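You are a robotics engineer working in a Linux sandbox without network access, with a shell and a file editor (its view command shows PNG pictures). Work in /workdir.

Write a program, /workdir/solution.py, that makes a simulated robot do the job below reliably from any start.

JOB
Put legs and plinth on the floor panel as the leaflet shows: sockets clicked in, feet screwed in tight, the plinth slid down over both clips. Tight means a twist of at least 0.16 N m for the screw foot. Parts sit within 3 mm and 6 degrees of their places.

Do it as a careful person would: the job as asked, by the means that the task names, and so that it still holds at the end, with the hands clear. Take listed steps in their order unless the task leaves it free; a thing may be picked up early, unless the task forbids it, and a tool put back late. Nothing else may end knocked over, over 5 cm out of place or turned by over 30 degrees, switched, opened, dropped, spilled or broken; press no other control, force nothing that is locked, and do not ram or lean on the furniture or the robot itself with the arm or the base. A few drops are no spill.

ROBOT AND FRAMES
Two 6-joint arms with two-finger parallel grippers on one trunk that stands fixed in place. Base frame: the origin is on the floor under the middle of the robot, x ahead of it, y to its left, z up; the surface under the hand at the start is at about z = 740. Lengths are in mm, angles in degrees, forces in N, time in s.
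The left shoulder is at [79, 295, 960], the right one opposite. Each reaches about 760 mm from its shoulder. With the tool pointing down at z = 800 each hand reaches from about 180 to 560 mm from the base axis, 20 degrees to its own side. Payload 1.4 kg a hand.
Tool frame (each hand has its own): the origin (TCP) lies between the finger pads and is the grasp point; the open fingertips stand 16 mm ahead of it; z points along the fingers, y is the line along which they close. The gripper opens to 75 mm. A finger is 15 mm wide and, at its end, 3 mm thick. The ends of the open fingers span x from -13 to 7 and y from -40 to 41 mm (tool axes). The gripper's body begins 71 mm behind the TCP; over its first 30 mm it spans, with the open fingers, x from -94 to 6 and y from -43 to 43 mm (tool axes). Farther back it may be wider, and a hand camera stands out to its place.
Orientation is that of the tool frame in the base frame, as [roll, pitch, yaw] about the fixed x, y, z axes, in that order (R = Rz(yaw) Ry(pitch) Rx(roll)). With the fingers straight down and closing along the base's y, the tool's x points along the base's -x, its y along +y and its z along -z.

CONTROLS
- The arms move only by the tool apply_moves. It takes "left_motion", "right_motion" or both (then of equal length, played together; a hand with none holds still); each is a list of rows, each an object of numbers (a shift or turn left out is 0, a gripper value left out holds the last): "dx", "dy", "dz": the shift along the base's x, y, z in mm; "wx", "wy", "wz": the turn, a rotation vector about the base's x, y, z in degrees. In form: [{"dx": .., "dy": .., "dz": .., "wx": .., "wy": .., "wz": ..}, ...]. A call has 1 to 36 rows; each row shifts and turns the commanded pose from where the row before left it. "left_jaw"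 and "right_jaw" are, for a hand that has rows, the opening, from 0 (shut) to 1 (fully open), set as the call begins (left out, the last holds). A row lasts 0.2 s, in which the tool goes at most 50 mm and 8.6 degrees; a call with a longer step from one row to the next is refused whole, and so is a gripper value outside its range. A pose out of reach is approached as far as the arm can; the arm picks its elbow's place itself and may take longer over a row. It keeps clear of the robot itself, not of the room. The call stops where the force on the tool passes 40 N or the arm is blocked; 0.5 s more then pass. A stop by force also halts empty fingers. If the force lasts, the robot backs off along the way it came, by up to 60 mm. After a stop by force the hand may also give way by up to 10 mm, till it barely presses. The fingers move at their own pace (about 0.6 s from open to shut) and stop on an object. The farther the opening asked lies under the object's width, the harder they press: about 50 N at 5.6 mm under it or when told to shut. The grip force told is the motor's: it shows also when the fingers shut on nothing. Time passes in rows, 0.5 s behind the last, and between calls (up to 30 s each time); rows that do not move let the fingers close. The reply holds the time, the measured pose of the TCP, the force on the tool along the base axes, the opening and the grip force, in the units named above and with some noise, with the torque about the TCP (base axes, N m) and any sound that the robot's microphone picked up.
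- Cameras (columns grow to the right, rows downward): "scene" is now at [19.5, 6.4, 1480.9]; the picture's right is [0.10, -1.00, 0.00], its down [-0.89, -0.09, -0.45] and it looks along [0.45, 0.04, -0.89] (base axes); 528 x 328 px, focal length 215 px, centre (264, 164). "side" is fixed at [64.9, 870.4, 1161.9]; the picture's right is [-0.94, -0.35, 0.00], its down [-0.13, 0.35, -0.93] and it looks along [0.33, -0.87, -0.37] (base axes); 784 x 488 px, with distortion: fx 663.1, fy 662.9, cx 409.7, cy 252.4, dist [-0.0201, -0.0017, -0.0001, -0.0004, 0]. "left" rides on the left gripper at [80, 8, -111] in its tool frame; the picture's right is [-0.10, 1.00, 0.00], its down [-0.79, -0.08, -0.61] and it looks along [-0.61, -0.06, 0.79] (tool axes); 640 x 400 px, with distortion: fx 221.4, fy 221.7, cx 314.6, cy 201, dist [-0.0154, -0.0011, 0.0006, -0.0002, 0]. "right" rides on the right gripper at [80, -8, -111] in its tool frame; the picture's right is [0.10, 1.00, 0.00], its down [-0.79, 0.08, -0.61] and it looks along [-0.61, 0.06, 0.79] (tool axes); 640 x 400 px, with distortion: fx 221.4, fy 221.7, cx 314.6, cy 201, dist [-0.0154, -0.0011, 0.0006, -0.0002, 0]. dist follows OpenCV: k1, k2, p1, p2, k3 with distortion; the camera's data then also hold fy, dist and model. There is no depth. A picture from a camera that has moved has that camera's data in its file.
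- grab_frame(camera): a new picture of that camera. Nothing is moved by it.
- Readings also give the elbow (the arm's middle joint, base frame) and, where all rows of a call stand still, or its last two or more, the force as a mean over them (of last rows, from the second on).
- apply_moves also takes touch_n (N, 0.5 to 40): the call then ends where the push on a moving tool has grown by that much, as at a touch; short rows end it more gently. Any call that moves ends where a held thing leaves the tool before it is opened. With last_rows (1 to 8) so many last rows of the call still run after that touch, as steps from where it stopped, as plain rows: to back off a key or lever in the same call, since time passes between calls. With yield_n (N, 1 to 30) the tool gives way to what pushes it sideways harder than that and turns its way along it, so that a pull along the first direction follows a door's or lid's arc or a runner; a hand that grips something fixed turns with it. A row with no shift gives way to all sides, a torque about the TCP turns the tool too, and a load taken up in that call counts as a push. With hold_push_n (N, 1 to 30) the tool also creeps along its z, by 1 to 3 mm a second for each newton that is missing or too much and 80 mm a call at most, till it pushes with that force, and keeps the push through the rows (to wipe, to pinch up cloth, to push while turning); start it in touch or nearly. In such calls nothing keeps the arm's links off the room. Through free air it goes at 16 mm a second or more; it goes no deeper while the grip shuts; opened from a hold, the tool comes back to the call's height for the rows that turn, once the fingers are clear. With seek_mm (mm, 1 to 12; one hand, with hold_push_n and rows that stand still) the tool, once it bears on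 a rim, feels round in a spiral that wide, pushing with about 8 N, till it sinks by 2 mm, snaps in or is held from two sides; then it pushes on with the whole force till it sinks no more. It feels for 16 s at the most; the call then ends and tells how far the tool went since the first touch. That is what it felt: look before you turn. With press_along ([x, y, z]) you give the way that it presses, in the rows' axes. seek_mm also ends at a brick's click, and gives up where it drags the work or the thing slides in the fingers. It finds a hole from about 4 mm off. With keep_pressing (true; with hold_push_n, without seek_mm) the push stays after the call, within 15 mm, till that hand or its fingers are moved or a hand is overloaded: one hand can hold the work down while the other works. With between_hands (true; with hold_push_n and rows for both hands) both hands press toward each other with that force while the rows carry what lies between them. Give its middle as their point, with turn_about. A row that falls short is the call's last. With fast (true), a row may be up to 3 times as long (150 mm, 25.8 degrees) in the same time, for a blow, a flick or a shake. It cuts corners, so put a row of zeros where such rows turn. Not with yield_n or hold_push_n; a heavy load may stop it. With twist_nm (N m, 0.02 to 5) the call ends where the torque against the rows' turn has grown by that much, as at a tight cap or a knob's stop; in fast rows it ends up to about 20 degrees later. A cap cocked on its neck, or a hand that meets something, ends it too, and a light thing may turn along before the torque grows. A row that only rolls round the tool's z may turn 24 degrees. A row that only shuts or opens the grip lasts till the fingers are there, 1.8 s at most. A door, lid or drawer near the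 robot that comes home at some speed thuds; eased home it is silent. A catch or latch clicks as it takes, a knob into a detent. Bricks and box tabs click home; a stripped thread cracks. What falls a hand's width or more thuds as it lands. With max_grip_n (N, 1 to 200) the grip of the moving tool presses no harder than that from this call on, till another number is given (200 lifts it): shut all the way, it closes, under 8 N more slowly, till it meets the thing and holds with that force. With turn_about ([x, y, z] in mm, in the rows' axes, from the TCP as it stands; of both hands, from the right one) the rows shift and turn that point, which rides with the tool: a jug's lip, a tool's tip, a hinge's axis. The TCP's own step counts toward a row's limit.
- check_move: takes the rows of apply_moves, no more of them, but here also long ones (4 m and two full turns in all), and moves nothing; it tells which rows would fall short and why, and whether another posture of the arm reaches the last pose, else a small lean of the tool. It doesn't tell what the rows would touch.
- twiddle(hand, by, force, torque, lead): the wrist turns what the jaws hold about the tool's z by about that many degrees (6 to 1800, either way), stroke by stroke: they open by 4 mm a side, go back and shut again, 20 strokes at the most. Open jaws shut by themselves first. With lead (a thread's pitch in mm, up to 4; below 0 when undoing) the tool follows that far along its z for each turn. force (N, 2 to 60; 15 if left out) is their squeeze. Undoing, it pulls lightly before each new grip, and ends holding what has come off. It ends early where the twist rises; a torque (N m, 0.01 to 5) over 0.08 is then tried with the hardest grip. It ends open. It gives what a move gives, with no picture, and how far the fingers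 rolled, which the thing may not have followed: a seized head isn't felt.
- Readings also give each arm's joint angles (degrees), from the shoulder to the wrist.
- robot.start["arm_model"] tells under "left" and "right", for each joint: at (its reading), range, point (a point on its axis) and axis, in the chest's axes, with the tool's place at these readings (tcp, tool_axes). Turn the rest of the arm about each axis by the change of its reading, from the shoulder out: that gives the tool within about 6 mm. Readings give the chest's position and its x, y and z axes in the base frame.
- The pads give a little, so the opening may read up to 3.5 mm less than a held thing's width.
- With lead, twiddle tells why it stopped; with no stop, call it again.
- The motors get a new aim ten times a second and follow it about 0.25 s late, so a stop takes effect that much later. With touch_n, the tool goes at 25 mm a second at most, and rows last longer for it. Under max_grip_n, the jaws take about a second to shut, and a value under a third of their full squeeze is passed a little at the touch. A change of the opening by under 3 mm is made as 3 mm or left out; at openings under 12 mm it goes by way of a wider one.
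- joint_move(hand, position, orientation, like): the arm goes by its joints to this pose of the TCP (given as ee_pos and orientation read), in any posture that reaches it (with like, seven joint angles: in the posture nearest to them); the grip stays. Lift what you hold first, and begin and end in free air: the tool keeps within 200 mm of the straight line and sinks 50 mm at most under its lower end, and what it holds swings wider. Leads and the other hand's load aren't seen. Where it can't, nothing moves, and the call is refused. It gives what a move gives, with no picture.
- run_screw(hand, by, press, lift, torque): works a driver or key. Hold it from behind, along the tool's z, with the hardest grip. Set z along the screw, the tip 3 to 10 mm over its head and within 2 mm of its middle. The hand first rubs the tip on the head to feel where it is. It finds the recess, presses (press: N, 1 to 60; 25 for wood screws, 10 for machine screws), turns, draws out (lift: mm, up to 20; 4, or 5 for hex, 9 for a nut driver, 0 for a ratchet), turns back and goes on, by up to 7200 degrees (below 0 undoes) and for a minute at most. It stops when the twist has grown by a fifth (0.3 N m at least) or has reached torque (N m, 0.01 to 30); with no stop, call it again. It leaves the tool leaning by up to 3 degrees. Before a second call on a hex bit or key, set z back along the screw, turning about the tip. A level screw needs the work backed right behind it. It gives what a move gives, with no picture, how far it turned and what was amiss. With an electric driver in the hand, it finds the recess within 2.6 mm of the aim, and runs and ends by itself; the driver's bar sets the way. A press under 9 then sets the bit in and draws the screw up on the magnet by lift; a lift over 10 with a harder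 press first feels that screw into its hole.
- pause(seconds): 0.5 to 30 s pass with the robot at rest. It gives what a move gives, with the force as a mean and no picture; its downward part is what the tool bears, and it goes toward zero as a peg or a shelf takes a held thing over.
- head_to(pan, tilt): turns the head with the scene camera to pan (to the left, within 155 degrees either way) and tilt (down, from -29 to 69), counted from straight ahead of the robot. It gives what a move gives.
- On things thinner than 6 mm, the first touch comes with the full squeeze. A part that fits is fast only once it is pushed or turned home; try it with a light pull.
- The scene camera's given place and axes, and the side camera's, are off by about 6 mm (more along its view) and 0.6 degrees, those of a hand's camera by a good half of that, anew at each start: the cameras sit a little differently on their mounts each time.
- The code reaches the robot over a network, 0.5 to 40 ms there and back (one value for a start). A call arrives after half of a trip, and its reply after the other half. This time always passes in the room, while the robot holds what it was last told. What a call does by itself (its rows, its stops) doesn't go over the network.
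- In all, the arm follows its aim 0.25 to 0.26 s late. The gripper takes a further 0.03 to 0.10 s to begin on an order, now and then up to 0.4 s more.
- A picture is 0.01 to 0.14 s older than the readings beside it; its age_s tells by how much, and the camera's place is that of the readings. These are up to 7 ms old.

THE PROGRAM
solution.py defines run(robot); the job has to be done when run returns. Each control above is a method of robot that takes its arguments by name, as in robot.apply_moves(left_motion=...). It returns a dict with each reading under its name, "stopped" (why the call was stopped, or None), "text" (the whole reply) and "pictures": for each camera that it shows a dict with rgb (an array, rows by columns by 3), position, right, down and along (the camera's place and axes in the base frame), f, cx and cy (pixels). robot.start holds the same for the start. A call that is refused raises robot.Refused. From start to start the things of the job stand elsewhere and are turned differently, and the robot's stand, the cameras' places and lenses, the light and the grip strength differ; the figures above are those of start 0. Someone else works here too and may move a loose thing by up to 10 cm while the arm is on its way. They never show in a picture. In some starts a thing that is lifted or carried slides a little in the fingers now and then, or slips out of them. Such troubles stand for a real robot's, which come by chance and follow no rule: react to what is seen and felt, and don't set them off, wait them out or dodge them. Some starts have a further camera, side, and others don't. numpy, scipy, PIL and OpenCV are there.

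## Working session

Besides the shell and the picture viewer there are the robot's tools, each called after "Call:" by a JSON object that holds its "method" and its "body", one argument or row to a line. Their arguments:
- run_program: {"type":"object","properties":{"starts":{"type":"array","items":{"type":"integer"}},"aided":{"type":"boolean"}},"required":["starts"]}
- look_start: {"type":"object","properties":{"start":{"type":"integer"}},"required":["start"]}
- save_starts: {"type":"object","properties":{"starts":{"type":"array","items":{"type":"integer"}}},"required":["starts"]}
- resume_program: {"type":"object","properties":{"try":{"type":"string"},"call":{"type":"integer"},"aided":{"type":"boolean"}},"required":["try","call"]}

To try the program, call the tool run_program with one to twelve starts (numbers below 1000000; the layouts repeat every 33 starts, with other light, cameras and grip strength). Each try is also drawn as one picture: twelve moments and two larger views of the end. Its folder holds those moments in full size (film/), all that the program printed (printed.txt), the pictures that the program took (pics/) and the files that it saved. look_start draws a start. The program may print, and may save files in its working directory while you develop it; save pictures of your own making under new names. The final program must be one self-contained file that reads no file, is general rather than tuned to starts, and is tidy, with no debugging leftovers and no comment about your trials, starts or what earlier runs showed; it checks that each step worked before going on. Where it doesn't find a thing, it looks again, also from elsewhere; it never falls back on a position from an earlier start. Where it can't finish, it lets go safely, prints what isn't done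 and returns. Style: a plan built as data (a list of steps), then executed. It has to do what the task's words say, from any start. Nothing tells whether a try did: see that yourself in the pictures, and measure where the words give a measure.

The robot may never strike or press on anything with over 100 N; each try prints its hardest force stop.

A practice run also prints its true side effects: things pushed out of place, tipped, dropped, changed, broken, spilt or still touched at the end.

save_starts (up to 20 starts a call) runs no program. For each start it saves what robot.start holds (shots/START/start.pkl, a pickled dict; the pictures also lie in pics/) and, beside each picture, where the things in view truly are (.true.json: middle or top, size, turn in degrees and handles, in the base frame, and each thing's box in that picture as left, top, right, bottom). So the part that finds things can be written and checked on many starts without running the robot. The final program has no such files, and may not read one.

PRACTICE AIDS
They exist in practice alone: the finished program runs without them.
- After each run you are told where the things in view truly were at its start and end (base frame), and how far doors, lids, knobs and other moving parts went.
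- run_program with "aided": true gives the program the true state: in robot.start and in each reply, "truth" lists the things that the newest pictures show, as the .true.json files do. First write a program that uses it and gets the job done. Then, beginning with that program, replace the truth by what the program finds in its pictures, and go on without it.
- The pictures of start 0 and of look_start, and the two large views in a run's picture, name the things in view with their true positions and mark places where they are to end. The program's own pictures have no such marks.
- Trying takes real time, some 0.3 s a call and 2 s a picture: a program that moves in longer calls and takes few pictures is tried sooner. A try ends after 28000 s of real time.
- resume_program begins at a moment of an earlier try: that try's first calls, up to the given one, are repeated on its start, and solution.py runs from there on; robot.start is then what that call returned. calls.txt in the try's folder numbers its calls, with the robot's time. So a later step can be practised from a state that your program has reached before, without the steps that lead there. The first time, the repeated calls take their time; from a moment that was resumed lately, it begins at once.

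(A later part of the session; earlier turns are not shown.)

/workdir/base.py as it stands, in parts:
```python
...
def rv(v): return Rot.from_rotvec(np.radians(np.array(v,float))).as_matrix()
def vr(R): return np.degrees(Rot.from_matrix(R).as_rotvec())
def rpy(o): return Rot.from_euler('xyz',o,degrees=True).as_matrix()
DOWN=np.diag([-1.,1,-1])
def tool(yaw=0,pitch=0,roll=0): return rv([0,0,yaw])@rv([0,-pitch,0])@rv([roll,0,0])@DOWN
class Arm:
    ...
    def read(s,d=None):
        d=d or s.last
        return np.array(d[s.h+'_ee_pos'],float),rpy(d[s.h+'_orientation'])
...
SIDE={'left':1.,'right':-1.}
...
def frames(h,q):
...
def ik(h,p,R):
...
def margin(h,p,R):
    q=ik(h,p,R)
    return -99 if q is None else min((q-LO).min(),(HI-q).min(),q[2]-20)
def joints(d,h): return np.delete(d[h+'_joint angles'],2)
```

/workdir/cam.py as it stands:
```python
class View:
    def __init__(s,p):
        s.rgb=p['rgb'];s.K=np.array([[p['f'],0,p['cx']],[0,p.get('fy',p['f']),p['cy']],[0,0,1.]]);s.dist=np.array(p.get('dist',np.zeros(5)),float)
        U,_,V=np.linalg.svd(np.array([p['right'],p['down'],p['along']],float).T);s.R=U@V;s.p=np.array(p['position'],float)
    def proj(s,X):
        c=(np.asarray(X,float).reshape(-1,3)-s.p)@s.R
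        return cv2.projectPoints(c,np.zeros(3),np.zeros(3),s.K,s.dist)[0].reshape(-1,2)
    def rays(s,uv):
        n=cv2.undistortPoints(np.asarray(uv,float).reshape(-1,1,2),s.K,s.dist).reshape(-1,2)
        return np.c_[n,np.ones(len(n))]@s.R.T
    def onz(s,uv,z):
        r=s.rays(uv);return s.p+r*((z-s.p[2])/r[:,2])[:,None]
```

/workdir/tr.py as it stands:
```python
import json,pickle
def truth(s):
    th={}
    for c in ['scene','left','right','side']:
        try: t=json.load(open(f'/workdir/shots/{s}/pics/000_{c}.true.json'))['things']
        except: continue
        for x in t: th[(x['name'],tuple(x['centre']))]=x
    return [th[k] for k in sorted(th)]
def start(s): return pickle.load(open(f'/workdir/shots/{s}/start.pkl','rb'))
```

View /workdir/v/a.png

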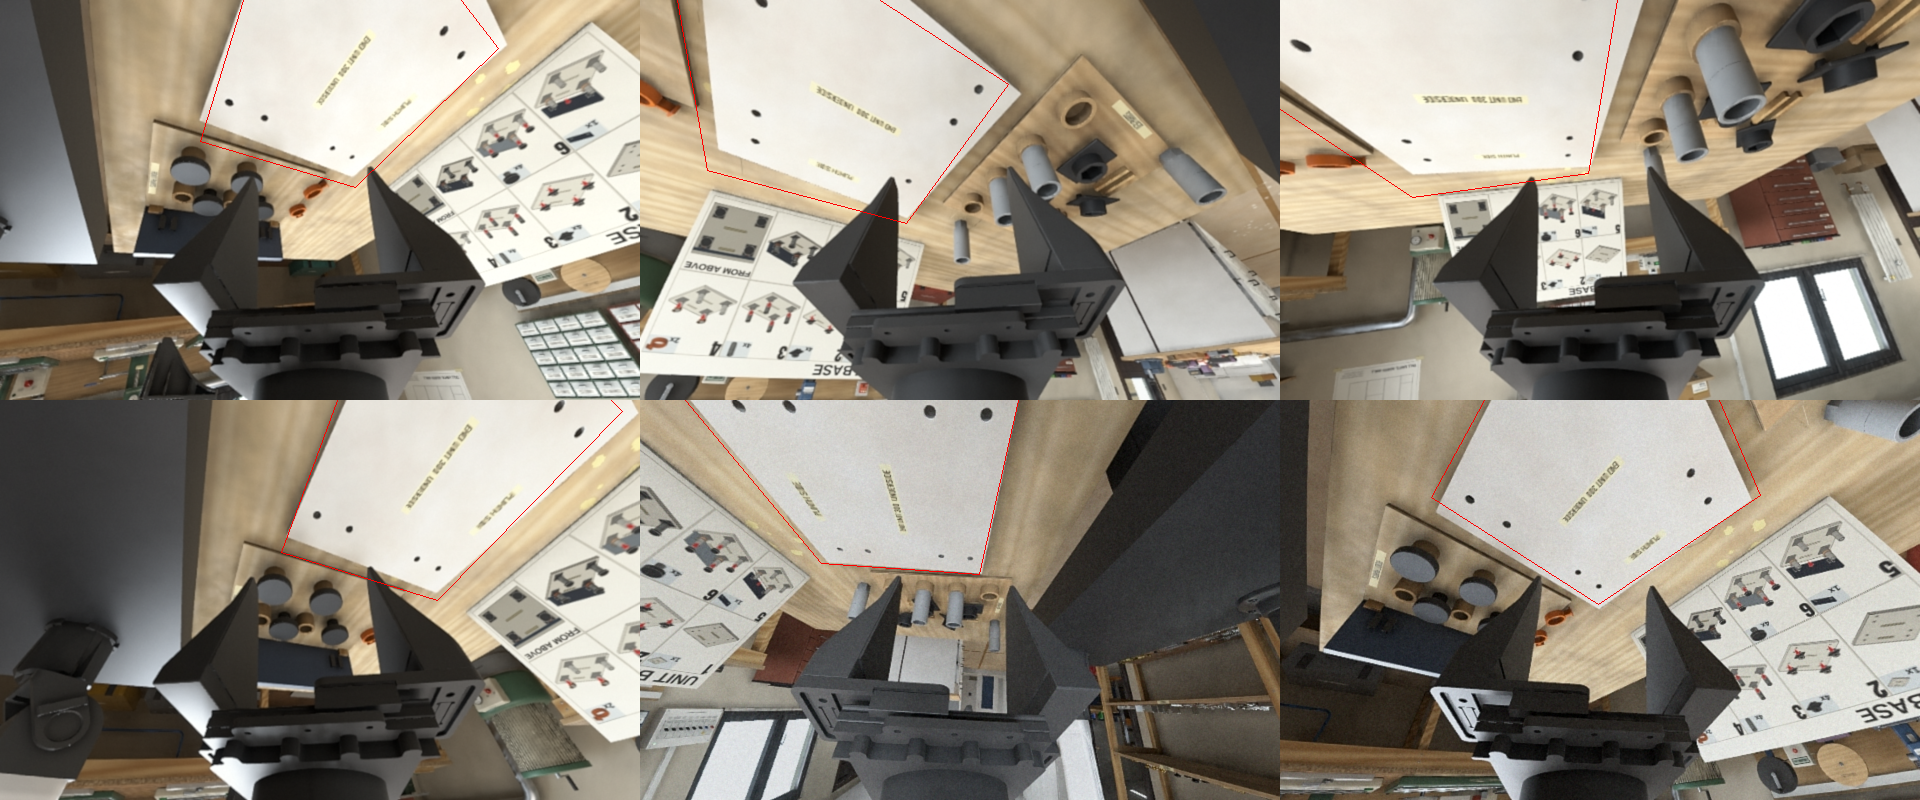

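```bash
cd /workdir; ls -ld --time-style=full-iso runs/* runs/005_start*/*.* solution.py; python3 - <<'E'
from base import *
from tr import *
d=start(8)
for h in SIDE: print(h,joints(d,h),margin(h,d[h+'_ee_pos'],rpy(d[h+'_orientation'])))
E
```

```text
drwxr-xr-x 3 agent agent     4096 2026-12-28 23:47:07.287853274 +0000 runs/002_start1
drwxr-xr-x 4 agent agent     4096 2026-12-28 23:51:32.211864448 +0000 runs/004_start0
drwxr-xr-x 4 agent agent     4096 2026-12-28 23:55:30.527874500 +0000 runs/005_start0
-rw-r--r-- 1 agent agent     2534 1970-01-01 00:00:00.000000000 +0000 runs/005_start0/calls.txt
-rw-r--r-- 1 agent agent  1705330 1970-01-01 00:00:00.000000000 +0000 runs/005_start0/film.png
-rw-r--r-- 1 agent agent 43430846 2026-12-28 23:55:25.059874269 +0000 runs/005_start0/log.pkl
-rw-r--r-- 1 agent agent     7611 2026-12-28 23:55:25.015874267 +0000 runs/005_start0/printed.txt
-rw-r--r-- 1 agent agent     4422 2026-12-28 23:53:37.132518839 +0000 runs/005_start0/solution.py
drwxr-xr-x 4 agent agent     4096 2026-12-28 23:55:25.367874282 +0000 runs/005_start1
-rw-r--r-- 1 agent agent     2534 1970-01-01 00:00:00.000000000 +0000 runs/005_start1/calls.txt
-rw-r--r-- 1 agent agent  1647419 1970-01-01 00:00:00.000000000 +0000 runs/005_start1/film.png
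-rw-r--r-- 1 agent agent 43430671 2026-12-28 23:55:19.255874025 +0000 runs/005_start1/log.pkl
-rw-r--r-- 1 agent agent     7606 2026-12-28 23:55:19.163874021 +0000 runs/005_start1/printed.txt
-rw-r--r-- 1 agent agent     4422 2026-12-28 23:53:36.838933789 +0000 runs/005_start1/solution.py
drwxr-xr-x 4 agent agent     4096 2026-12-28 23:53:37.379869728 +0000 runs/005_start8
-rw-r--r-- 1 agent agent      126 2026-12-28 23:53:39.222327474 +0000 runs/005_start8/printed.txt
-rw-r--r-- 1 agent agent     4422 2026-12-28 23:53:37.037403461 +0000 runs/005_start8/solution.py
-rw-r--r-- 1 agent agent     4422 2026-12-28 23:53:21.055030810 +0000 solution.py
left [-3.1  4.8 88.1 87.2 90.1 -3.4] 0.9242619026745871
right [46.5 21.8 83.1 74.9 89.6 46.5] 13.131610081281266
```

```bash
cd /workdir; cat >> base.py <<'E'
import threading,os
def watchdog(sec):
    t=threading.Timer(sec,lambda:os._exit(3));t.daemon=True;t.start()
E
cat > cal.py <<'E'
exec(open('base.py').read());exec(open('cam.py').read())
from scipy.optimize import least_squares
from scipy import ndimage as ndi
def blobs(rgb):
    g=rgb.astype(np.float32).min(2);g=cv2.GaussianBlur(g,(0,0),.6)
    bg=cv2.morphologyEx(g,cv2.MORPH_CLOSE,cv2.getStructuringElement(2,(31,31)))
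    m=(g<.6*bg)&(bg>130)
    n,lab,st,c=cv2.connectedComponentsWithStats(m.astype(np.uint8));out=[]
    for i in range(1,n):
        x,y,w,h,a=st[i]
        if a<5 or w>30 or h>30 or a<.5*w*h or x<4 or y<4 or x+w>636 or y+h>396: continue
        sl=np.s_[y-4:y+h+4,x-4:x+w+4];M=(lab[sl]==i).astype(np.uint8)
        ring=cv2.dilate(M,np.ones((7,7)))>cv2.dilate(M,np.ones((5,5)));px=rgb[sl][ring].astype(float)
        if px.min(1).min()<.8*np.median(px.min(1)) or np.median(px.min(1)/px.max(1))<.85: continue
        wt=np.clip((1-g[sl]/np.median(px.min(1))-.1)/.45,0,1)*cv2.dilate(M,np.ones((3,3)));cy,cx=ndi.center_of_mass(wt)
        out.append((cx+x-4,cy+y-4,wt.sum()))
    return np.array(out).reshape(-1,3)
def sample(img,uv): return cv2.remap(img,uv[...,0].astype(np.float32),uv[...,1].astype(np.float32),cv2.INTER_LINEAR)
if __name__=='__main__':
    from tr import *
    # holes from side/scene cams with the truth
    allp=[]
    for s in range(36):
        d=start(s);pan=[t for t in truth(s) if t['name']=='floor panel'][0]
        v=View(d['pictures']['scene']);b=blobs(v.rgb)
        if len(b)==0: continue
        X=(v.onz(b[:,:2],758)-pan['centre'])@rv([0,0,pan['yaw']]);X=X[(abs(X[:,:2])<150).all(1)]
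        if len(X)==8: print(s,(X-X.mean(0))[np.lexsort((X[:,1],np.sign(X[:,0])))][:,:2].round().astype(int).tolist(),X.mean(0))
    log=pickle.load(open('runs/005_start0/log.pkl','rb'));pics=[l for l in log if l[0]=='pic']
    print([len(blobs(l[2]['pictures'][l[1]]['rgb'])) for l in pics])
E
python3 cal.py
```

```text
[13, 11, 17, 12, 9, 6, 11, 12, 11, 9, 11, 12, 9, 11, 13, 9, 11, 13, 8, 15, 10, 11, 9, 7, 14, 11, 8, 7, 9, 6, 16, 16, 6, 12, 10, 10, 14, 10, 8, 11, 13, 15, 7, 11, 16, 8, 16, 15, 5, 8, 11, 13, 10, 7, 13, 8]
scipy/ndimage/_measurements.py:1550: RuntimeWarning: invalid value encountered in scalar divide
  results = [sum_labels(input * grids[dir].astype(float), labels, index) / normalizer
```

```bash
cd /workdir; python3 - <<'E' 2>/dev/null
from cal import *
H=cv2.getPerspectiveTransform(np.float32([(650,583),(890,424),(1288,484),(1142,683)]),np.float32([(-149,150),(149,150),(149,-150),(-149,-150)]))
print(cv2.perspectiveTransform(np.float32([[(756,565),(916,452),(982,462),(1161,490),(1233,502),(1123,635),(1037,619)]]),H))
E
cat > cal2.py <<'E'
from cal import *
import sys,warnings;warnings.simplefilter('ignore')
HO=np.array([[x,y,0] for x in(-115,115) for y in (101,53,-72,-120)],float)
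def fitview(v,Rp,cp,HO):
    b=blobs(v.rgb)
    if len(b)<3:return None
    X=HO@Rp.T+cp;r=v.rays(b[:,:2]);r/=np.linalg.norm(r,axis=1)[:,None];m=X-v.p;m/=np.linalg.norm(m,axis=1)[:,None]
    best=None
    for i in range(8):
      for k in range(i):
        for j in range(len(b)):
          if r[j]@m[i]<.985:continue
          for l in range(len(b)):
            if l==j or r[l]@m[k]<.985:continue
            Q=Rot.align_vectors(m[[i,k]],r[[j,l]])[0]
            if Q.magnitude()>.18:continue
            D=np.linalg.norm(m[:,None]-Q.apply(r)[None],axis=2);sc=np.exp(-(D.min(1)/.02)**2).sum()-Q.magnitude()
            if best is None or sc>best[0]:best=(sc,Q.as_matrix(),D)
    if best is None:return None
    I=np.where(best[2].min(1)<.04)[0];J=best[2].argmin(1)[I]
    if len(I)<4:return None
    R0,p0=v.R.copy(),v.p.copy();v.R=best[1]@v.R
    R1=v.R.copy()
    def f(x):
        v.R=rv(x[:3])@R1;v.p=p0+x[3:];return np.r_[(v.proj(X[I])-b[J,:2]).ravel(),x[3:]/15]
    f(least_squares(f,np.zeros(6),loss='soft_l1').x)
    # edges
    g=cv2.GaussianBlur(v.rgb[:,:,2].astype(np.float32),(0,0),.7);E=[]
    for (a,c,n) in [((149,-150),(149,150),(1,0)),((-149,-150),(-149,150),(-1,0)),((-149,150),(149,150),(0,1)),((-149,-150),(149,-150),(0,-1))]:
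        P=np.c_[np.linspace(a,c,32)[1:-1],np.zeros(30)];W=P@Rp.T+cp;nw=Rp@[*n,0]
        if (v.p-W[0])@nw>-15: continue
        ok=(W-v.p)@v.R[:,2]>30
        uv=v.proj(W);t=v.proj(W+Rp@[-n[1],n[0],0])-uv;nn=np.c_[t[:,1],-t[:,0]];nn/=np.linalg.norm(nn,axis=1)[:,None];nn*=np.sign(((v.proj(W+nw)-uv)*nn).sum(1))[:,None]
        s=np.arange(-7,7.1,.25);pr=sample(g,uv[:,None]+s[None,:,None]*nn[:,None]);gr=-(pr[:,4:]-pr[:,:-4]);s=s[2:-2]
        for k in range(30):
            j=gr[k].argmax()
            if ok[k] and 8<uv[k,0]<632 and 8<uv[k,1]<392 and 4<j<len(s)-5 and gr[k,j]>8 and pr[k,-1]>60 and pr[k,0]>130:
                E.append((*P[k],*(uv[k]+nn[k]*(gr[k,j-4:j+5]**2@s[j-4:j+5])/(gr[k,j-4:j+5]**2).sum()),*nn[k]))
    return I,b[J,:2],np.array(E).reshape(-1,7),R0,p0
if __name__=='__main__':
  out={}
  for run in sys.argv[1:]:
    log=pickle.load(open(f'runs/{run}/log.pkl','rb'));pan=[t for t in log[0][1]['truth'] if t['name']=='floor panel'][0]
    Rp=rv([0,0,pan['yaw']]);cp=np.array(pan['centre'])+[0,0,9];D=[]
    for l in log:
        if l[0]=='go':r=l[4]
        if l[0]=='pic':
            v=View(l[2]['pictures'][l[1]]);x=fitview(v,Rp,cp,HO)
            if x is not None and len(x[2])>10: D.append((l[1],joints(r,l[1]),v,*x))
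    H=HO.copy();off=np.zeros(2)
    for it in range(12):
        res=[[] for _ in range(8)];sd=[]
        for h,q,v,I,uv,E,R0,p0 in D:
            R1,p1=v.R.copy(),v.p.copy()
            def f(x):
                v.R=rv(x[:3])@R1;v.p=p1+x[3:];return np.r_[(v.proj(H[I]@Rp.T+cp)-uv).ravel(),.5*((v.proj(E[:,:3]@Rp.T+cp)-E[:,3:5])*E[:,5:]).sum(1)]
            s=least_squares(f,np.zeros(6),loss='cauchy',f_scale=.4);sd.append(np.median(abs(f(s.x))))
            for i,x in zip(I,(v.onz(uv,758)-cp)@Rp):res[i].append(x)
        H=H+1.5*(np.array([np.median(x,0) for x in res])-H)
    print(run,len(D),np.mean(sd),H[:,:2].tolist() if 0 else H[:,:2].T)
    out[run]=[(h,q,v.R,v.p,R0,p0,len(I)) for h,q,v,I,uv,E,R0,p0 in D]
    for h,q,v,I,uv,E,R0,p0 in D[::4]: print(h,q,vr(v.R@R0.T),v.p-p0)
  pickle.dump(out,open('cal.pkl','wb'))
E
timeout 500 python3 cal2.py 005_start0 005_start1
```

```text
[[[-103.51  107.27]
  [ 104.15  106.  ]
  [ 104.76   55.25]
  [ 104.85  -75.19]
  [ 103.66 -124.95]
  [-102.62 -123.04]
  [-103.27  -72.92]]]Traceback (most recent call last):
  File "/workdir/cal2.py", line 48, in <module>
    v=View(l[2]['pictures'][l[1]]);x=fitview(v,Rp,cp,HO)
                                     ~~~~~~~^^^^^^^^^^^^
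  File "/workdir/cal2.py", line 15, in fitview
    Q=Rot.align_vectors(m[[i,k]],r[[j,l]])[0]
      ~~~~~~~~~~~~~~~~~^^^^^^^^^^^^^^^^^^^
  File "scipy/spatial/transform/_rotation.pyx", line 3649, in scipy.spatial.transform._rotation.Rotation.align_vectors
    u, s, vh = gufunc(a, signature=signature)
               ~~~~~~^^^^^^^^^^^^^^^^^^^^^^^^
    raise LinAlgError("SVD did not converge")
numpy.linalg.LinAlgError: SVD did not converge
```

```bash
cd /workdir; sed -i 's/^        out.append((cx+x-4/        if np.isfinite(cx): out.append((cx+x-4/' cal.py; sed -i 's/(-115,115) for y in (101,53,-72,-120)/(-104,104) for y in (106,56,-74,-124)/' cal2.py; timeout 500 python3 cal2.py 005_start0 005_start1
```

```text
005_start0 50 0.05493781417964496 [[-104.14 -104.12 -104.16 -104.08  104.88  104.9   104.94  104.92]
 [ 104.81   54.95  -74.77 -124.69  104.65   54.75  -74.8  -124.61]]
left [52.7 22.1 83.8 56.8 98.3 -4.1] [-3.4  -2.12  3.33] [-14.88 -11.86  -4.85]
left [30.9 13.2 98.6 57.5 98.1 30.1] [-2.37 -3.24  3.31] [ -8.89 -10.23  -1.64]
left [ 31.   10.9 106.2  54.1  89.4  60.3] [-2.1  -2.87  3.2 ] [-7.42 -8.1   1.25]
left [ 14.   60.   35.7  80.5  50.2 -87.8] [-1.77 -6.26  2.83] [-1.73 -2.61 25.3 ]
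left [46.6 35.8 57.9 81.2 95.5 10.5] [-2.76 -2.65  3.4 ] [-12.48 -11.58  -5.99]
left [62.9 40.2 59.5 74.7 94.5 -1.5] [-3.22 -1.63  3.28] [-14.92 -11.1   -6.65]
right [ 38.2   2.8 114.6  42.9  72.5 -43.4] [ 0.66 -0.85 -0.91] [-5.03 -5.24  0.93]
right [ 55.3  42.4  69.2  70.4  98.7 -48.8] [ 1.23 -1.06 -0.89] [-6.24 -4.65  0.17]
right [ 69.5  29.3  91.   60.5 131.8  83.8] [ 1.96  0.36 -0.96] [-10.62   5.19  -2.21]
right [22.9 26.2 79.3 69.7 84.8 50.4] [ 0.68 -0.57 -0.71] [-6.95  4.71  3.85]
right [27.3 16.9 86.4 63.5 92.7 24.9] [ 0.83 -0.79 -0.91] [-9.38  2.48  0.87]
right [ -4.4 -19.5 125.4  51.4  60.8 -55.5] [ 0.38 -1.56 -0.89] [-6.38 -3.28 -1.12]
right [41.7 27.2 84.8 52.8 98.6 22.4] [ 1.09 -0.32 -0.69] [-9.56  0.48  0.11]
005_start1 51 0.051378477436164825 [[-104.34 -104.23 -104.15 -104.08  105.01  105.05  105.06  105.14]
 [ 104.9    55.    -74.8  -124.73  104.59   54.94  -74.74 -124.6 ]]
left [52.6 22.1 83.  57.8 98.1 -4. ] [ 0.4  -2.39  2.52] [-10.25  -4.12   5.24]
left [30.7 13.4 98.1 57.6 98.2 30. ] [ 1.04 -2.02  2.21] [-4.96 -5.58  6.13]
left [ 31.2  11.1 105.6  54.5  89.5  60.6] [ 1.24 -1.66  2.11] [-3.41 -3.4   5.13]
left [ 14.   58.4  36.8  79.2  50.  -87.7] [ 1.97 -0.58  1.67] [-3.77  3.21 11.49]
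left [46.4 35.9 57.4 81.7 95.3 10.6] [ 1.04 -2.55  1.99] [-7.8  -7.31  4.93]
left [63.4 40.  59.7 74.3 94.6 -1.2] [ 0.49 -2.7   2.01] [-9.02 -4.08  4.28]
right [ 38.4   2.8 115.1  42.1  72.7 -43.2] [ 0.61  0.27 -2.45] [-7.26  0.43  0.68]
right [ 55.2  42.6  69.1  70.7  98.7 -48.8] [ 0.71 -0.48 -2.85] [-6.61 -0.88 -3.27]
right [ 69.5  29.1  90.9  60.1 131.9  83.6] [ 1.77 -0.48 -2.15] [-2.36  3.11 -4.31]
right [23.  26.4 78.9 70.  85.2 50.6] [ 0.66 -0.49 -2.67] [-0.99  2.76  2.34]
right [27.2 16.8 87.1 63.  92.4 24.7] [ 1.23 -0.61 -2.42] [-3.85  3.34  0.75]
right [ -4.3 -19.6 125.9  50.7  60.5 -55.5] [ 1.8  -0.45 -2.07] [-6.82  2.02 -0.04]
right [41.5 27.5 84.7 52.5 98.5 22.5] [ 1.39 -0.18 -2.34] [-3.47  1.61 -0.81]
```

```bash
cd /workdir; sed -i 's/(-104,104) for y in (106,56,-74,-124)/(-105,105) for y in (105,55,-75,-125)/; s/range(12)/range(1)/; s/^    for h,q,v,I,uv,E,R0,p0 in D\[::4\].*//' cal2.py; timeout 500 python3 cal2.py 005_start0 005_start1; cat > cal3.py <<'E'
exec(open('base.py').read())
from scipy.optimize import least_squares
out=pickle.load(open('cal.pkl','rb'))
def grav(h,q):
    p,R,P,A=frames(h,q)
    C=[(P[1]+P[2])/2,(P[2]+P[3])/2,(P[3]+P[4])/2,P[4]+R[:,2]*30,P[4]+R[:,2]*75+R[:,0]*12];M=[1.47,.98,.47,.4,.7];J=[1,2,3,4,5]
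    return np.array([sum(m*9.81e-3*np.cross(c-P[i],[0,0,-1])@A[i] for c,m,j in zip(C,M,J) if j>=i) for i in range(6)])
for run,D in out.items():
  for h in SIDE:
    d=[x for x in D if x[0]==h]
    G=np.array([grav(h,x[1]) for x in d]);Q=np.array([x[1] for x in d]);dq=np.sign(np.diff(Q,axis=0,prepend=Q[:1]))
    def f(x,mode,raw=False):
        r=[]
        for (h_,q,R,p,R0,p0,n),g,s in zip(d,G,dq):
            t,T,_,_=frames(h,q);mp=T.T@(p0-t);mR=T.T@R0
            e=x[:6]+(x[12:18]*g if 'g' in mode else 0)+(x[18:24]*np.tanh(g/.05) if 'b' in mode else 0)+(x[30:36]*s if 'd' in mode else 0)+(x[36:42]*(q-Q.mean(0))/57 if 's' in mode else 0)
            t,T,_,_=frames(h,q+e);pp=t+T@(mp+x[6:9]);RR=T@rv(x[9:12])@mR
            B=rv(x[24:27]*([1,1,1] if 'B' in mode else [0,0,0]));c=np.array([60,300*SIDE[h],900]);pp=B@(pp-c)+c+x[27:30];RR=B@RR
            r.append(np.r_[pp-p,4*vr(RR@R.T)])
        if raw:return np.array(r)
        return np.r_[np.ravel(r),x[:6]/4,x[6:9]/4,x[9:12]/.5,x[12:24]/3,x[24:27]/1,x[27:30]/2,x[30:]/2]
    for mode in ['','g','gb','gbB','gbd','gbBs']:
        s=least_squares(f,np.zeros(42),args=(mode,),loss='soft_l1',max_nfev=15);r=f(s.x,mode,True);x=s.x
        print(run,h,mode,len(d),'med',np.median(abs(r),0)*1.48/[1,1,1,4,4,4])
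        if mode in('gbd',):print('   off',x[:6],'mount',x[6:12],'\n   g',x[12:18],'b',x[18:24],'d',x[30:36],'t',x[27:30])
print(G.min(0),G.max(0))
E
timeout 560 python3 cal3.py
```

```text
005_start0 50 0.06289594065172267 [[-104.25 -104.1  -104.26 -104.24  104.92  104.9   104.84  104.8 ]
 [ 104.44   54.69  -74.97 -124.95  104.66   54.68  -74.98 -124.81]]
005_start1 51 0.06074505520618201 [[-104.38 -104.17 -104.4  -104.38  105.    105.04  104.85  104.87]
 [ 104.74   54.79  -74.99 -124.94  104.59   54.85  -74.98 -124.88]]
005_start0 left  24 med [0.54 0.83 1.52 0.15 0.14 0.11]
005_start0 left g 24 med [0.49 0.93 1.54 0.15 0.12 0.11]
005_start0 left gb 24 med [0.51 0.93 1.56 0.12 0.12 0.12]
005_start0 left gbB 24 med [0.47 1.1  1.13 0.1  0.14 0.14]
005_start0 left gbd 24 med [0.52 0.73 1.57 0.17 0.14 0.11]
   off [-0.7   0.02 -0.37 -4.18 -0.16  2.4 ] mount [-2.1   1.89 -2.05 -0.46  0.2  -0.11] 
   g [-0.   -0.04  0.17  0.02 -1.26 -0.  ] b [-0.    0.01 -0.21  0.05  0.08  0.02] d [-0.11  0.   -0.11 -0.06 -0.05 -0.06] t [-20.85  -2.4    0.53]
005_start0 left gbBs 24 med [0.74 1.28 1.08 0.11 0.13 0.11]
005_start0 right  26 med [0.41 0.98 0.89 0.13 0.18 0.09]
005_start0 right g 26 med [0.41 0.86 0.67 0.13 0.13 0.1 ]
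005_start0 right gb 26 med [0.41 0.88 0.68 0.13 0.11 0.1 ]
005_start0 right gbB 26 med [0.48 0.61 0.52 0.07 0.08 0.12]
005_start0 right gbd 26 med [0.38 0.8  0.79 0.11 0.09 0.1 ]
   off [ 0.27 -0.66  0.72 -1.23 -0.43  1.16] mount [ 5.53  0.01 -4.    0.51  0.33  0.01] 
   g [-0.    0.09 -0.18  0.4   0.36 -0.01] b [ 0.   -0.37  0.4  -0.09 -0.01 -0.22] d [-0.07 -0.07 -0.06 -0.01 -0.05 -0.08] t [-3.54 -2.03 -0.88]
005_start0 right gbBs 26 med [0.51 0.61 0.46 0.07 0.08 0.12]
005_start1 left  24 med [0.57 0.66 1.81 0.21 0.1  0.12]
005_start1 left g 24 med [0.63 0.71 2.07 0.17 0.13 0.14]
005_start1 left gb 24 med [0.62 0.67 2.09 0.17 0.13 0.13]
005_start1 left gbB 24 med [0.51 0.65 0.8  0.06 0.08 0.11]
005_start1 left gbd 24 med [0.38 0.59 1.93 0.17 0.09 0.1 ]
   off [ 0.69 -0.1  -0.27 -1.51  2.22  2.25] mount [ -1.08   1.85 -10.14  -0.49   0.29  -0.1 ] 
   g [ 0.    0.02  0.11  0.03 -0.76 -0.  ] b [ 0.   -0.06 -0.15  0.06 -0.03 -0.01] d [-0.1  -0.03 -0.06 -0.05 -0.04 -0.08] t [-5.79  1.69 -0.3 ]
005_start1 left gbBs 24 med [0.53 0.63 0.47 0.06 0.06 0.12]
005_start1 right  27 med [0.7  1.19 1.2  0.25 0.23 0.16]
005_start1 right g 27 med [0.79 1.06 1.07 0.23 0.19 0.22]
005_start1 right gb 27 med [0.8  0.88 1.08 0.24 0.14 0.2 ]
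005_start1 right gbB 27 med [0.71 0.77 0.41 0.12 0.08 0.11]
005_start1 right gbd 27 med [0.69 0.81 1.25 0.24 0.11 0.22]
   off [-0.44 -0.66  1.95 -0.6  -0.4   2.14] mount [-0.33 -1.95 -2.42  0.1  -0.12  0.08] 
   g [ 0.    0.1  -0.55  0.72 -1.38 -0.01] b [-0.   -0.37  1.04 -0.17  0.05 -0.07] d [-0.05 -0.02 -0.03 -0.02 -0.06 -0.09] t [-4.87  1.41 -2.45]
005_start1 right gbBs 27 med [0.75 0.75 0.46 0.1  0.08 0.08]
[ 0.    2.59  4.7  -0.12 -0.36 -0.01] [ 0.   10.7   5.87  0.91  0.34  0.01]
```

```bash
cd /workdir; cat > cal4.py <<'E'
exec(open('base.py').read());exec(open('cam.py').read())
from tr import *
from scipy.optimize import least_squares
out=pickle.load(open('cal.pkl','rb'))
exec(open('cal3.py').read().split('for run,D')[0].split("'rb'))")[1])
def fr(h,q,l):
    s=SIDE[h];p=np.array([60,300*s,960.]);R=rv([0,0,-s*q[0]])
    p=p+R@[20+l[0],l[1],0];R=R@rv([l[6],q[1],0])
    p=p+R@[0,0,264+l[2]];R=R@rv([l[7],q[2]-90,0])
    p=p+R@[245+l[3],0,60];R=R@rv([l[8],q[3]-90,0])
    p=p+R@[0,0,-74+l[4]];R=R@rv([s*(q[4]-90),0,l[9]])
    p=p+R@[l[5],0,0];R=R@rv([0,l[10],s*q[5]])
    return p+R@[-44,0,-166.25],R@DOWN
for s in range(0,6):
    d=start(s)
    for h in SIDE:
        v=View(d['pictures'][h]);T=rpy(d[h+'_orientation']);print(s,h,T.T@(v.p-d[h+'_ee_pos']),Rot.from_matrix(T.T@v.R).as_euler('xyz',degrees=True),v.K[[0,1,0,1],[0,1,2,2]])
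for run,D in out.items():
  st=start(int(run.split('start')[1]))
  for h in SIDE:
    v=View(st['pictures'][h]);T=rpy(st[h+'_orientation']);mp=T.T@(v.p-st[h+'_ee_pos']);mR=T.T@v.R
    d=[x for x in D if x[0]==h]
    Q=np.array([ik(h,x[5]-x[4]@mR.T@mp,x[4]@mR.T) for x in d]);G=np.array([grav(h,q) for q in Q])
    def f(x,mode,raw=False):
        r=[]
        for (h_,_,R,p,R0,p0,n),g,q in zip(d,G,Q):
            e=x[:6]+(x[12:18]*g if 'g' in mode else 0)+(x[18:24]*np.tanh(g/.05) if 'b' in mode else 0)+(x[41:47]*(q-Q.mean(0))/57 if 's' in mode else 0)
            t,T=fr(h,q+e,x[30:41]*([('l' in mode)]*6+[('a' in mode)]*5));pp=t+T@(mp+x[6:9]);RR=T@rv(x[9:12])@mR
            B=rv(x[24:27]*([1,1,0] if 'B' in mode else [0,0,0]));c=np.array([60,300*SIDE[h],900]);pp=B@(pp-c)+c+x[27:30];RR=B@RR
            r.append(np.r_[pp-p,4*vr(RR@R.T)])
        if raw:return np.array(r)
        return np.r_[np.ravel(r)*2,x[:6]/3,x[6:9]/4,x[9:12]/.5,x[12:24]/1,x[24:27]/1,x[27:30]/5,x[30:36]/3,x[36:]/1]
    for mode in ['B','Bl','Bg','Bs','Ba','Bgb']:
        s=least_squares(f,np.zeros(47),args=(mode,),loss='cauchy',max_nfev=25);r=f(s.x,mode,True);x=s.x
        print(run,h,mode,'%.1f'%s.cost,'med',np.median(abs(r),0)*1.48/[1,1,1,4,4,4],'mount',x[6:9],'B',x[24:26],x[27:30],x[x.size and {'B':slice(0,6),'Bl':slice(30,36),'Bg':slice(12,18),'Bs':slice(41,47),'Ba':slice(36,41),'Bgb':slice(18,24)}[mode]])
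E
timeout 570 python3 cal4.py
```

```text
0 left [  79.15    8.44 -111.04] [-37.72  -0.01  95.58] [221.4 221.7 314.6 201. ]
0 right [  80.89   -8.27 -110.19] [-37.73   0.02  84.34] [221.4 221.7 314.6 201. ]
1 left [  81.06    7.45 -109.69] [-37.76   0.06  95.65] [221.4 221.7 314.6 201. ]
1 right [  80.9    -7.78 -110.26] [-37.73   0.01  84.45] [221.4 221.7 314.6 201. ]
2 left [  81.97    8.26 -110.8 ] [-37.73  -0.04  95.65] [221.4 221.7 314.6 201. ]
2 right [  80.     -7.52 -110.13] [-37.67   0.03  84.42] [221.4 221.7 314.6 201. ]
3 left [  79.99    6.4  -110.99] [-37.73  -0.    95.51] [221.4 221.7 314.6 201. ]
3 right [  80.68   -7.66 -110.14] [-37.71  -0.06  84.3 ] [221.4 221.7 314.6 201. ]
4 left [  80.79    9.31 -110.72] [-37.74   0.03  95.6 ] [221.4 221.7 314.6 201. ]
4 right [  79.92   -8.15 -110.43] [-37.72   0.02  84.45] [221.4 221.7 314.6 201. ]
5 left [  80.58    6.63 -110.65] [-37.81   0.1   95.62] [221.4 221.7 314.6 201. ]
5 right [  80.59   -7.38 -110.51] [-37.76   0.07  84.38] [221.4 221.7 314.6 201. ]
005_start0 left B 67.9 med [0.48 0.83 0.92 0.14 0.07 0.14] mount [-1.51  1.62 -0.62] B [ 0.17 -0.61] [-19.38  -2.45   1.27] [-0.88  0.02  0.32 -3.88 -0.6   2.43]
005_start0 left Bl 62.8 med [0.47 0.95 0.36 0.15 0.05 0.15] mount [-2.01  1.94 -2.44] B [ 0.21 -0.63] [-17.83  -3.31  -0.9 ] [ 0.53  0.23 -0.69 -2.59  0.64 -0.73]
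005_start0 left Bg 65.9 med [0.49 0.8  0.51 0.14 0.08 0.14] mount [-1.36  1.84 -0.41] B [ 0.21 -0.6 ] [-19.33  -2.21   0.27] [-0.    0.04  0.11  0.18 -0.01  0.1 ]
005_start0 left Bs 62.7 med [0.54 0.75 0.45 0.13 0.05 0.14] mount [-1.76  1.7  -1.61] B [ 0.14 -0.73] [-19.26  -2.56  -0.85] [-0.21 -0.09 -0.37 -0.47 -0.17 -0.01]
005_start0 left Ba 68.7 med [0.65 0.61 0.86 0.14 0.07 0.11] mount [-1.05  2.37 -0.54] B [ 0.19 -0.69] [-18.7   -1.8    1.65] [-0.04  0.09 -0.46 -0.09  0.  ]
005_start0 left Bgb 65.5 med [0.5  0.76 0.49 0.12 0.09 0.14] mount [-1.3   2.03 -0.31] B [ 0.2  -0.62] [-19.27  -2.32   0.56] [-0.   -0.03 -0.04  0.03  0.07  0.21]
005_start0 right B 43.3 med [0.45 0.54 0.59 0.09 0.12 0.13] mount [ 5.61  0.17 -3.67] B [-0.33 -0.32] [-3.72 -3.46  0.74] [ 0.18 -0.04  0.11 -1.41 -0.87  1.17]
005_start0 right Bl 39.1 med [0.49 0.52 0.39 0.1  0.13 0.13] mount [ 5.31  0.23 -4.8 ] B [-0.31 -0.3 ] [-1.94 -3.25 -2.5 ] [-2.03  1.27  0.63 -0.56  0.51 -0.79]
005_start0 right Bg 35.8 med [0.38 0.54 0.53 0.07 0.06 0.11] mount [ 5.53  0.2  -3.34] B [-0.14 -0.56] [-2.88 -2.92 -0.31] [ 0.    0.05  0.1   0.16  0.96 -0.08]
005_start0 right Bs 36.3 med [0.4  0.54 0.46 0.07 0.1  0.1 ] mount [ 5.42  0.21 -3.58] B [-0.12 -0.52] [-2.81 -2.78 -1.6 ] [-0.02  0.37 -0.02 -0.3  -0.52  0.01]
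005_start0 right Ba 41.9 med [0.41 0.56 0.5  0.09 0.11 0.1 ] mount [ 5.65  0.1  -3.62] B [-0.27 -0.29] [-4.06 -3.36  0.79] [-0.27  0.01 -0.05 -0.08 -0.1 ]
005_start0 right Bgb 35.7 med [0.39 0.56 0.53 0.06 0.07 0.1 ] mount [ 5.5   0.19 -3.4 ] B [-0.15 -0.56] [-2.84 -2.93 -0.29] [-0.   -0.03 -0.03  0.02 -0.   -0.11]
005_start1 left B 45.2 med [0.57 0.5  0.91 0.06 0.09 0.09] mount [-1.34  1.99 -9.49] B [ 0.11 -0.96] [-4.24  2.26  0.03] [ 0.62  0.67  0.21 -1.41  1.62  2.36]
005_start1 left Bl 41.5 med [0.49 0.63 0.62 0.07 0.08 0.09] mount [ -1.34   2.16 -11.64] B [ 0.15 -1.03] [-1.33  1.14 -2.22] [-2.62  0.35 -0.48 -1.07  0.45  0.35]
005_start1 left Bg 43.9 med [0.42 0.44 0.78 0.07 0.08 0.11] mount [-1.35  2.19 -9.43] B [ 0.09 -1.05] [-4.07  2.06 -1.07] [-0.    0.02  0.13  0.11  0.25  0.19]
005_start1 left Bs 41.8 med [0.51 0.51 0.55 0.08 0.08 0.12] mount [ -1.39   2.05 -10.48] B [ 0.09 -1.14] [-3.64  2.   -0.89] [-0.28 -0.19 -0.3  -0.31 -0.27 -0.06]
005_start1 left Ba 44.6 med [0.5  0.53 0.8  0.07 0.11 0.09] mount [ -1.25   2.17 -10.01] B [ 0.18 -0.98] [-4.49  2.3  -0.26] [-0.06  0.24 -0.37 -0.37 -0.1 ]
005_start1 left Bgb 42.6 med [0.46 0.33 0.72 0.08 0.08 0.1 ] mount [-1.24  2.15 -9.11] B [ 0.06 -1.13] [-4.06  2.19 -0.45] [ 0.    0.07 -0.05  0.06  0.1   0.26]
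005_start1 right B 53.0 med [0.58 0.82 0.61 0.08 0.13 0.12] mount [-0.3  -1.79 -1.94] B [-0.36 -1.21] [-3.77 -0.15  0.51] [-0.61  0.76  0.34 -1.14 -1.29  2.17]
005_start1 right Bl 49.1 med [0.6  0.64 0.39 0.08 0.13 0.11] mount [-0.71 -1.86 -2.53] B [-0.33 -1.19] [-2.04 -0.38 -3.18] [-1.46  1.18  0.33 -1.23  0.78 -0.44]
005_start1 right Bg 45.7 med [0.63 0.61 0.45 0.11 0.09 0.12] mount [-0.16 -1.84 -1.16] B [-0.19 -1.43] [-2.41  0.3  -1.75] [-0.    0.06 -0.04  0.36  0.87  0.18]
005_start1 right Bs 46.2 med [0.67 0.6  0.39 0.1  0.09 0.11] mount [-0.43 -1.79 -1.45] B [-0.23 -1.35] [-2.41  0.26 -1.18] [ 0.07  0.33 -0.08 -0.42 -0.36  0.01]
005_start1 right Ba 49.7 med [0.58 0.72 0.63 0.09 0.12 0.08] mount [-0.25 -2.01 -1.61] B [-0.33 -1.22] [-4.03 -0.09  0.65] [-0.28 -0.2   0.26  0.11 -0.12]
005_start1 right Bgb 45.1 med [0.61 0.69 0.41 0.11 0.08 0.09] mount [-0.15 -1.77 -1.15] B [-0.18 -1.43] [-2.39  0.27 -2.04] [ 0.    0.02  0.02 -0.02  0.06  0.22]
```

```bash
cd /workdir; cat >> base.py <<'E'
def mount(h): return np.array([80.4,7.8*SIDE[h],-110.5]),rpy([-37.73,0,90+5.6*SIDE[h]])
def truepose(h,q,x):
    t,T,_,_=frames(h,q+x[:6]);B=rv([x[12],x[13],0]);c=np.array([60,300*SIDE[h],900]);return B@(t-c)+c+x[14:17],B@T
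def campose(h,q,x):
    t,T=truepose(h,q,x);mp,mR=mount(h);return t+T@(mp+x[6:9]),T@rv(x[9:12])@mR
def picq(h,p0,R0):
    mp,mR=mount(h);T=R0@mR.T;return ik(h,p0-T@mp,T)
class Hand:
    """true-frame arm for experiments"""
    def __init__(s,robot,h,x,log):
        s.r=robot;s.h=h;s.x=x;s.log=log;s.last=robot.start;s.cp,s.cR=s.read()
    def read(s): return np.array(s.last[s.h+'_ee_pos'],float),rpy(s.last[s.h+'_orientation'])
    def pose(s): return truepose(s.h,ik(s.h,*s.read()),s.x)
    def toread(s,p,R):
        a,A=np.array(p,float),R
        for _ in range(5):
            q=ik(s.h,a,A)
            if q is None: raise ValueError('reach %s'%p)
            t,T=truepose(s.h,q,s.x);a=a+p-t;A=R@T.T@A
        return a,A
    def rep(s,tag):
        d=s.last;p,R=s.pose();h=s.h
        extra=[l for l in d['text'].split('\n') if not l.startswith(('left_','right_','chest','head','time','left joints','right joints'))]
        print('%s %s t%.1f'%(tag,h[0],d['time']),p.round(1),vr(R@DOWN).round(1),'F',d[h+'_force'],'T',d[h+'_torque'],'o',d[h+'_opening'],d[h+'_gripper_force'],d['stopped'],extra)
        s.log.append((tag,h,{a:b for a,b in d.items() if a!='pictures'}));return d
    def raw(s,rows,jaw=None,tag='raw',**k):
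        if jaw is not None:k[s.h+'_jaw']=jaw/75
        s.last=s.r.apply_moves(**{s.h+'_motion':[dict(zip(['dx','dy','dz','wx','wy','wz'],map(float,r))) for r in rows]},**k);return s.rep(tag)
    def go(s,p=None,R=None,mm=35,deg=7,still=0,jaw=None,joint=False,tag='go',**k):
        p0,R0=s.pose();p=p0 if p is None else np.array(p,float);R=R0 if R is None else R
        a0,A0=s.read();a,A=s.toread(p,R);w=vr(A@A0.T)
        n=int(max(1,np.ceil(np.linalg.norm(a-a0)/mm),np.ceil(np.linalg.norm(w)/deg)))
        if joint:
            q0,q1=ik(s.h,a0,A0),ik(s.h,a,A);n=int(n*1.4+abs(q1-q0).max()/12);P=[frames(s.h,q0+(q1-q0)*t)[:2] for t in np.linspace(0,1,n+1)]
            rows=[np.r_[P[i+1][0]-P[i][0],vr(P[i+1][1]@P[i][1].T)] for i in range(n)]
        else: rows=[np.r_[a-a0,w]/n]*n
        rows=rows+[np.zeros(6)]*still
        for i in range(0,len(rows),36):
            d=s.raw(rows[i:i+36],jaw,tag,**k)
            if d['stopped']:break
        return d
    def fine(s,p,R,n=3):
        for _ in range(n):
            s.go(p,R,still=1,tag='fine');a,A=s.pose()
            if np.linalg.norm(a-p)<.7:break
    def grip(s,mm,**k): return s.raw([np.zeros(6)],mm,'grip',**k)
    def pic(s,cam=None):
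        d=s.r.grab_frame(camera=cam or s.h);s.log.append(('pic',cam or s.h,d));return d
E
python3 - <<'E'
exec(open('base.py').read())
from scipy.optimize import least_squares
out=pickle.load(open('cal.pkl','rb'));C={}
for run,D in out.items():
  for h in SIDE:
    d=[x for x in D if x[0]==h];Q=[picq(h,x[5],x[4]) for x in d]
    def f(x):
        r=[]
        for e,q in zip(d,Q):
            p,R=campose(h,q,x);r+=[p-e[3],4*vr(R@e[2].T)]
        return np.r_[np.ravel(r)*2,x[:6]/3,x[6:9]/4,x[9:12]/.4,x[12:14],x[14:]/15]
    x=least_squares(f,np.zeros(17),loss='cauchy').x;C[int(run.split('start')[1]),h]=x;print(run,h,x)
    q=ik(h,[400,100*SIDE[h],800],tool());print(truepose(h,q,x)[0]-frames(h,q)[0])
pickle.dump(C,open('C.pkl','wb'))
E
cat > exp.py <<'E'
def run(robot):
    watchdog(900);log=[];C=pickle.load(open('/workdir/C.pkl','rb'))
    L=Hand(robot,'left',C[0,'left'],log);R=Hand(robot,'right',C[0,'right'],log)
    try:
        R.go([300,-300,980],tool(0,10))
        for _ in range(3): L.pic()
        # close views of parts
        for p,T in [([330,310,830],tool(0,0)),([330,400,830],tool(0,10)),([500,400,830],tool(0,10)),([420,300,880],tool(0,0))]:
            L.go([*p[:2],890],T);L.go(p,T,still=1);L.pic();L.go([*p[:2],890],T)
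        # socket
        L.go([295,308,880],tool(0));L.fine(np.array([295,308,830]),tool(0));L.pic();L.fine(np.array([295,308,784]),tool(0));L.pic();L.grip(0);L.pic()
        L.go([295,308,900]);L.pic()
        for T in [tool(90,70),tool(90,100),tool(90,85,90)]:
            L.go([170,690,1060],T,joint=True);L.pic('side')
        L.go([300,300,950],tool(0),joint=True)
        c=np.array([418,-4,758])+rv([0,0,-92])@[-105,-100,0]
        L.go(c+[0,0,150],tool(-2));L.pic();L.fine(c+[0,0,45],tool(-2));L.pic();L.fine(c+[0,0,30],tool(-2));L.pic();L.pic('side')
        L.go(c+[0,0,20],mm=2,touch_n=6);L.pic()
        L.raw([np.zeros(6)]*6,hold_push_n=20,seek_mm=4);L.pic();L.pic('side')
        L.raw([np.zeros(6)]*6,hold_push_n=30);L.pic()
        L.raw([np.zeros(6)]*3)
        L.raw([[0,0,1,0,0,0]]*8,touch_n=8);L.pic()
        L.grip(75);L.go(c+[0,0,100]);L.pic()
    finally: pickle.dump(log,open('log.pkl','wb'))
E
cat base.py exp.py > solution.py; python3 - <<'E'
from base import *
for T in [tool(90,70),tool(90,100),tool(90,85,90)]:print(ik('left',[170,690,1060],T))
E
```

```text
005_start0 left [ -0.89   0.02   0.36  -3.92  -0.6    2.45  -1.46   1.73  -0.54  -0.3    0.15  -0.06   0.17  -0.6  -19.46  -2.47   1.54]
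[-3.27 -6.67  1.47]
005_start0 right [ 0.18 -0.02  0.11 -1.43 -0.87  1.18  5.63  0.17 -3.55  0.52  0.38  0.01 -0.33 -0.31 -3.78 -3.52  0.99]
[-0.27  2.63  0.87]
005_start1 left [ 0.62  0.69  0.17 -1.39  1.61  2.39 -1.39  2.08 -9.49 -0.4   0.26 -0.06  0.12 -0.96 -4.3   2.36  0.01]
[-0.01 -0.16 -1.19]
005_start1 right [-0.62  0.78  0.34 -1.15 -1.29  2.2  -0.29 -1.85 -1.89  0.05 -0.    0.06 -0.36 -1.2  -3.85 -0.15  0.63]
[-0.71  0.79  0.11]
[-66.15 -14.74 125.27   1.17 112.33   8.6 ]
[-63.29  -9.26 152.52 -64.42 116.27  -4.99]
None
```

```bash
cd /workdir; sed -i 's/\[tool(90,70),tool(90,100),tool(90,85,90)\]/[tool(90,70),tool(90,100),tool(90,85)@rv([0,0,80]),tool(90,85)]/' exp.py; cat base.py exp.py > solution.py
```

```text
(no output)
```

Call:
{"method": "run_program", "body": {
  "starts": [0],
  "aided": true
}}

```text
start 0: the program ran to its end; ended at 86 s after 66 calls; force stops 1, the hardest at 52 N; side effects: plinth socket2 is still touched; picture: runs/006_start0/film.png
truly, at the start (base frame, mm): floor panel middle [418.0, -4.0, 749.0], turned -92.0 degrees; leg tube middle [217.0, 418.0, 794.0], turned -140.0 degrees; plinth clip middle [512.0, -229.0, 756.0], turned 141.0 degrees; leg tube middle [324.0, 222.0, 795.0], turned -90.0 degrees; plinth clip middle [523.0, -325.0, 753.0], turned 41.0 degrees; leg tube middle [396.0, 222.0, 795.0], turned -90.0 degrees; leg tube middle [553.0, 254.0, 785.0], turned 9.0 degrees; short plinth middle [360.0, -403.0, 799.0], turned 0.0 degrees; leg socket middle [346.0, 405.0, 767.0], turned -156.0 degrees; leg socket middle [482.0, 408.0, 767.0], turned -50.0 degrees; leg socket middle [295.0, 308.0, 768.0], turned -90.0 degrees; leg socket middle [404.0, 303.0, 768.0], turned 12.0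 degrees; screw foot middle [268.0, -223.0, 771.0], turned -90.0 degrees; screw foot middle [313.0, -313.0, 770.0], turned -83.0 degrees; screw foot middle [355.0, -223.0, 771.0], turned -90.0 degrees; screw foot middle [414.0, -304.0, 770.0], turned -173.0 degrees
truly, at the end (base frame, mm): floor panel middle [418.0, -4.0, 749.0], turned -92.0 degrees; leg tube middle [217.0, 418.0, 794.0], turned -140.0 degrees; plinth clip middle [512.0, -229.0, 756.0], turned 141.0 degrees; leg tube middle [324.0, 222.0, 795.0], turned -90.0 degrees; plinth clip middle [523.0, -325.0, 753.0], turned 41.0 degrees; leg tube middle [396.0, 222.0, 795.0], turned -90.0 degrees; leg tube middle [553.0, 254.0, 785.0], turned 9.0 degrees; short plinth middle [360.0, -403.0, 799.0], turned 0.0 degrees; leg socket middle [346.0, 405.0, 767.0], turned -156.0 degrees; leg socket middle [482.0, 408.0, 767.0], turned -50.0 degrees; leg socket middle [323.0, 106.0, 846.0], turned -93.0 degrees; leg socket middle [404.0, 303.0, 768.0], turned 12.0 degrees; screw foot middle [268.0, -223.0, 771.0], turned -90.0 degrees; screw foot middle [313.0, -313.0, 770.0], turned -83.0 degrees; screw foot middle [355.0, -223.0, 771.0], turned -90.0 degrees; screw foot middle [414.0, -304.0, 770.0], turned -173.0 degrees
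6 -64.5  71.4] F [0.9, 0.3, 0.1] T [-0.07, 0.05, 0.0] o 36.2 50.2 None []
go l t51.5 [299.1 301.5 952.9] [ 0.1 -0.8  0.9] F [0.9, 0.0, 0.9] T [0.01, 0.03, -0.03] o 36.2 50.2 None []
go l t53.3 [320.4 102.3 910.3] [ 0.1  0.2 -2.3] F [-1.7, 1.3, -0.7] T [0.05, -0.05, 0.03] o 36.2 49.9 None []
fine l t54.9 [323.6 105.9 803.8] [-0.1 -0.2 -1.8] F [-0.7, 0.6, -0.2] T [0.0, 0.05, 0.0] o 36.2 49.9 None []
fine l t55.8 [321.4 105.2 802. ] [ 0.1  0.2 -1.9] F [-0.5, 0.4, 0.0] T [0.01, -0.01, -0.05] o 36.2 49.9 None []
fine l t56.8 [321.5 105.1 802.1] [ 0.1  0.1 -1.9] F [-0.4, 0.3, 0.4] T [0.02, 0.02, 0.01] o 36.2 49.8 None []
fine l t57.8 [322.7 103.3 794.4] [-0.1  0.  -2. ] F [-0.1, 1.7, 3.5] T [0.02, 0.1, -0.05] o 36.2 50.4 None []
fine l t58.7 [322.7 103.6 794.4] [-0.1  0.  -2. ] F [1.5, 0.1, 6.7] T [0.05, 0.22, -0.01] o 36.2 50.5 None []
fine l t59.7 [322.8 103.7 794.1] [-0.3  0.  -2. ] F [1.3, -1.5, 11.3] T [0.08, -0.07, 0.0] o 36.2 49.9 None []
go l t61.1 [320.9 105.  795.9] [ 0.   0.6 -2. ] F [0.5, -0.5, 0.0] T [-0.02, 0.03, 0.02] o 36.2 50.0 stopped in row 4 (left hand): the force on the tool changed by as much as was asked; the commanded pose now lies on the row's line, as far along as the tool got ["stopped in row 4 (left hand): the force on the tool changed by as much as was asked; the commanded pose now lies on the row's line, as far along as the tool got"]
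raw l t78.3 [322.  104.  794.1] [-0.7 -0.2 -1.6] F [2.2, -0.8, 8.1] T [0.03, 0.16, -0.03] o 36.2 49.5 None ['the left tool went since the first touch: [-0.4, -1.0, 0.0]']
raw l t80.2 [321.5 103.6 793.6] [-0.8 -0.2 -1.9] F [-0.6, 1.8, 25.0] T [0.09, -0.35, 0.03] o 36.2 49.9 None []
raw l t81.3 [321.5 103.6 793.6] [-0.8 -0.2 -1.9] F [-0.3, 1.8, 25.0] T [0.07, -0.24, 0.01] o 36.2 49.6 None []
raw l t83.5 [321.6 103.8 793.7] [-0.8 -0.2 -1.8] F [0.7, 1.3, 20.3] T [0.1, 0.06, -0.01] o 36.2 49.9 None []
grip l t84.3 [319.7 105.8 787.2] [-0.9  0.5 -1.6] F [2.4, -2.2, -0.7] T [-0.03, -0.02, 0.02] o 52.4 0.1 stopped in row 1 (left hand): the force on the tool passed its limit at 52 N (the readings are from after the stop); the commanded pose is now the measured one ['stops so far: 1, the hardest at 52 N', 'stopped in row 1 (left hand): the force on the tool passed its limit at 52 N (the readings are from after the stop); the commanded pose is now the measured one']
go l t85.5 [323.1 102.4 856.9] [-1.1 -0.2 -1.8] F [1.7, -0.8, -1.0] T [0.01, -0.01, -0.02] o 50.2 33.3 None ['stops so far: 1, the hardest at 52 N']
```

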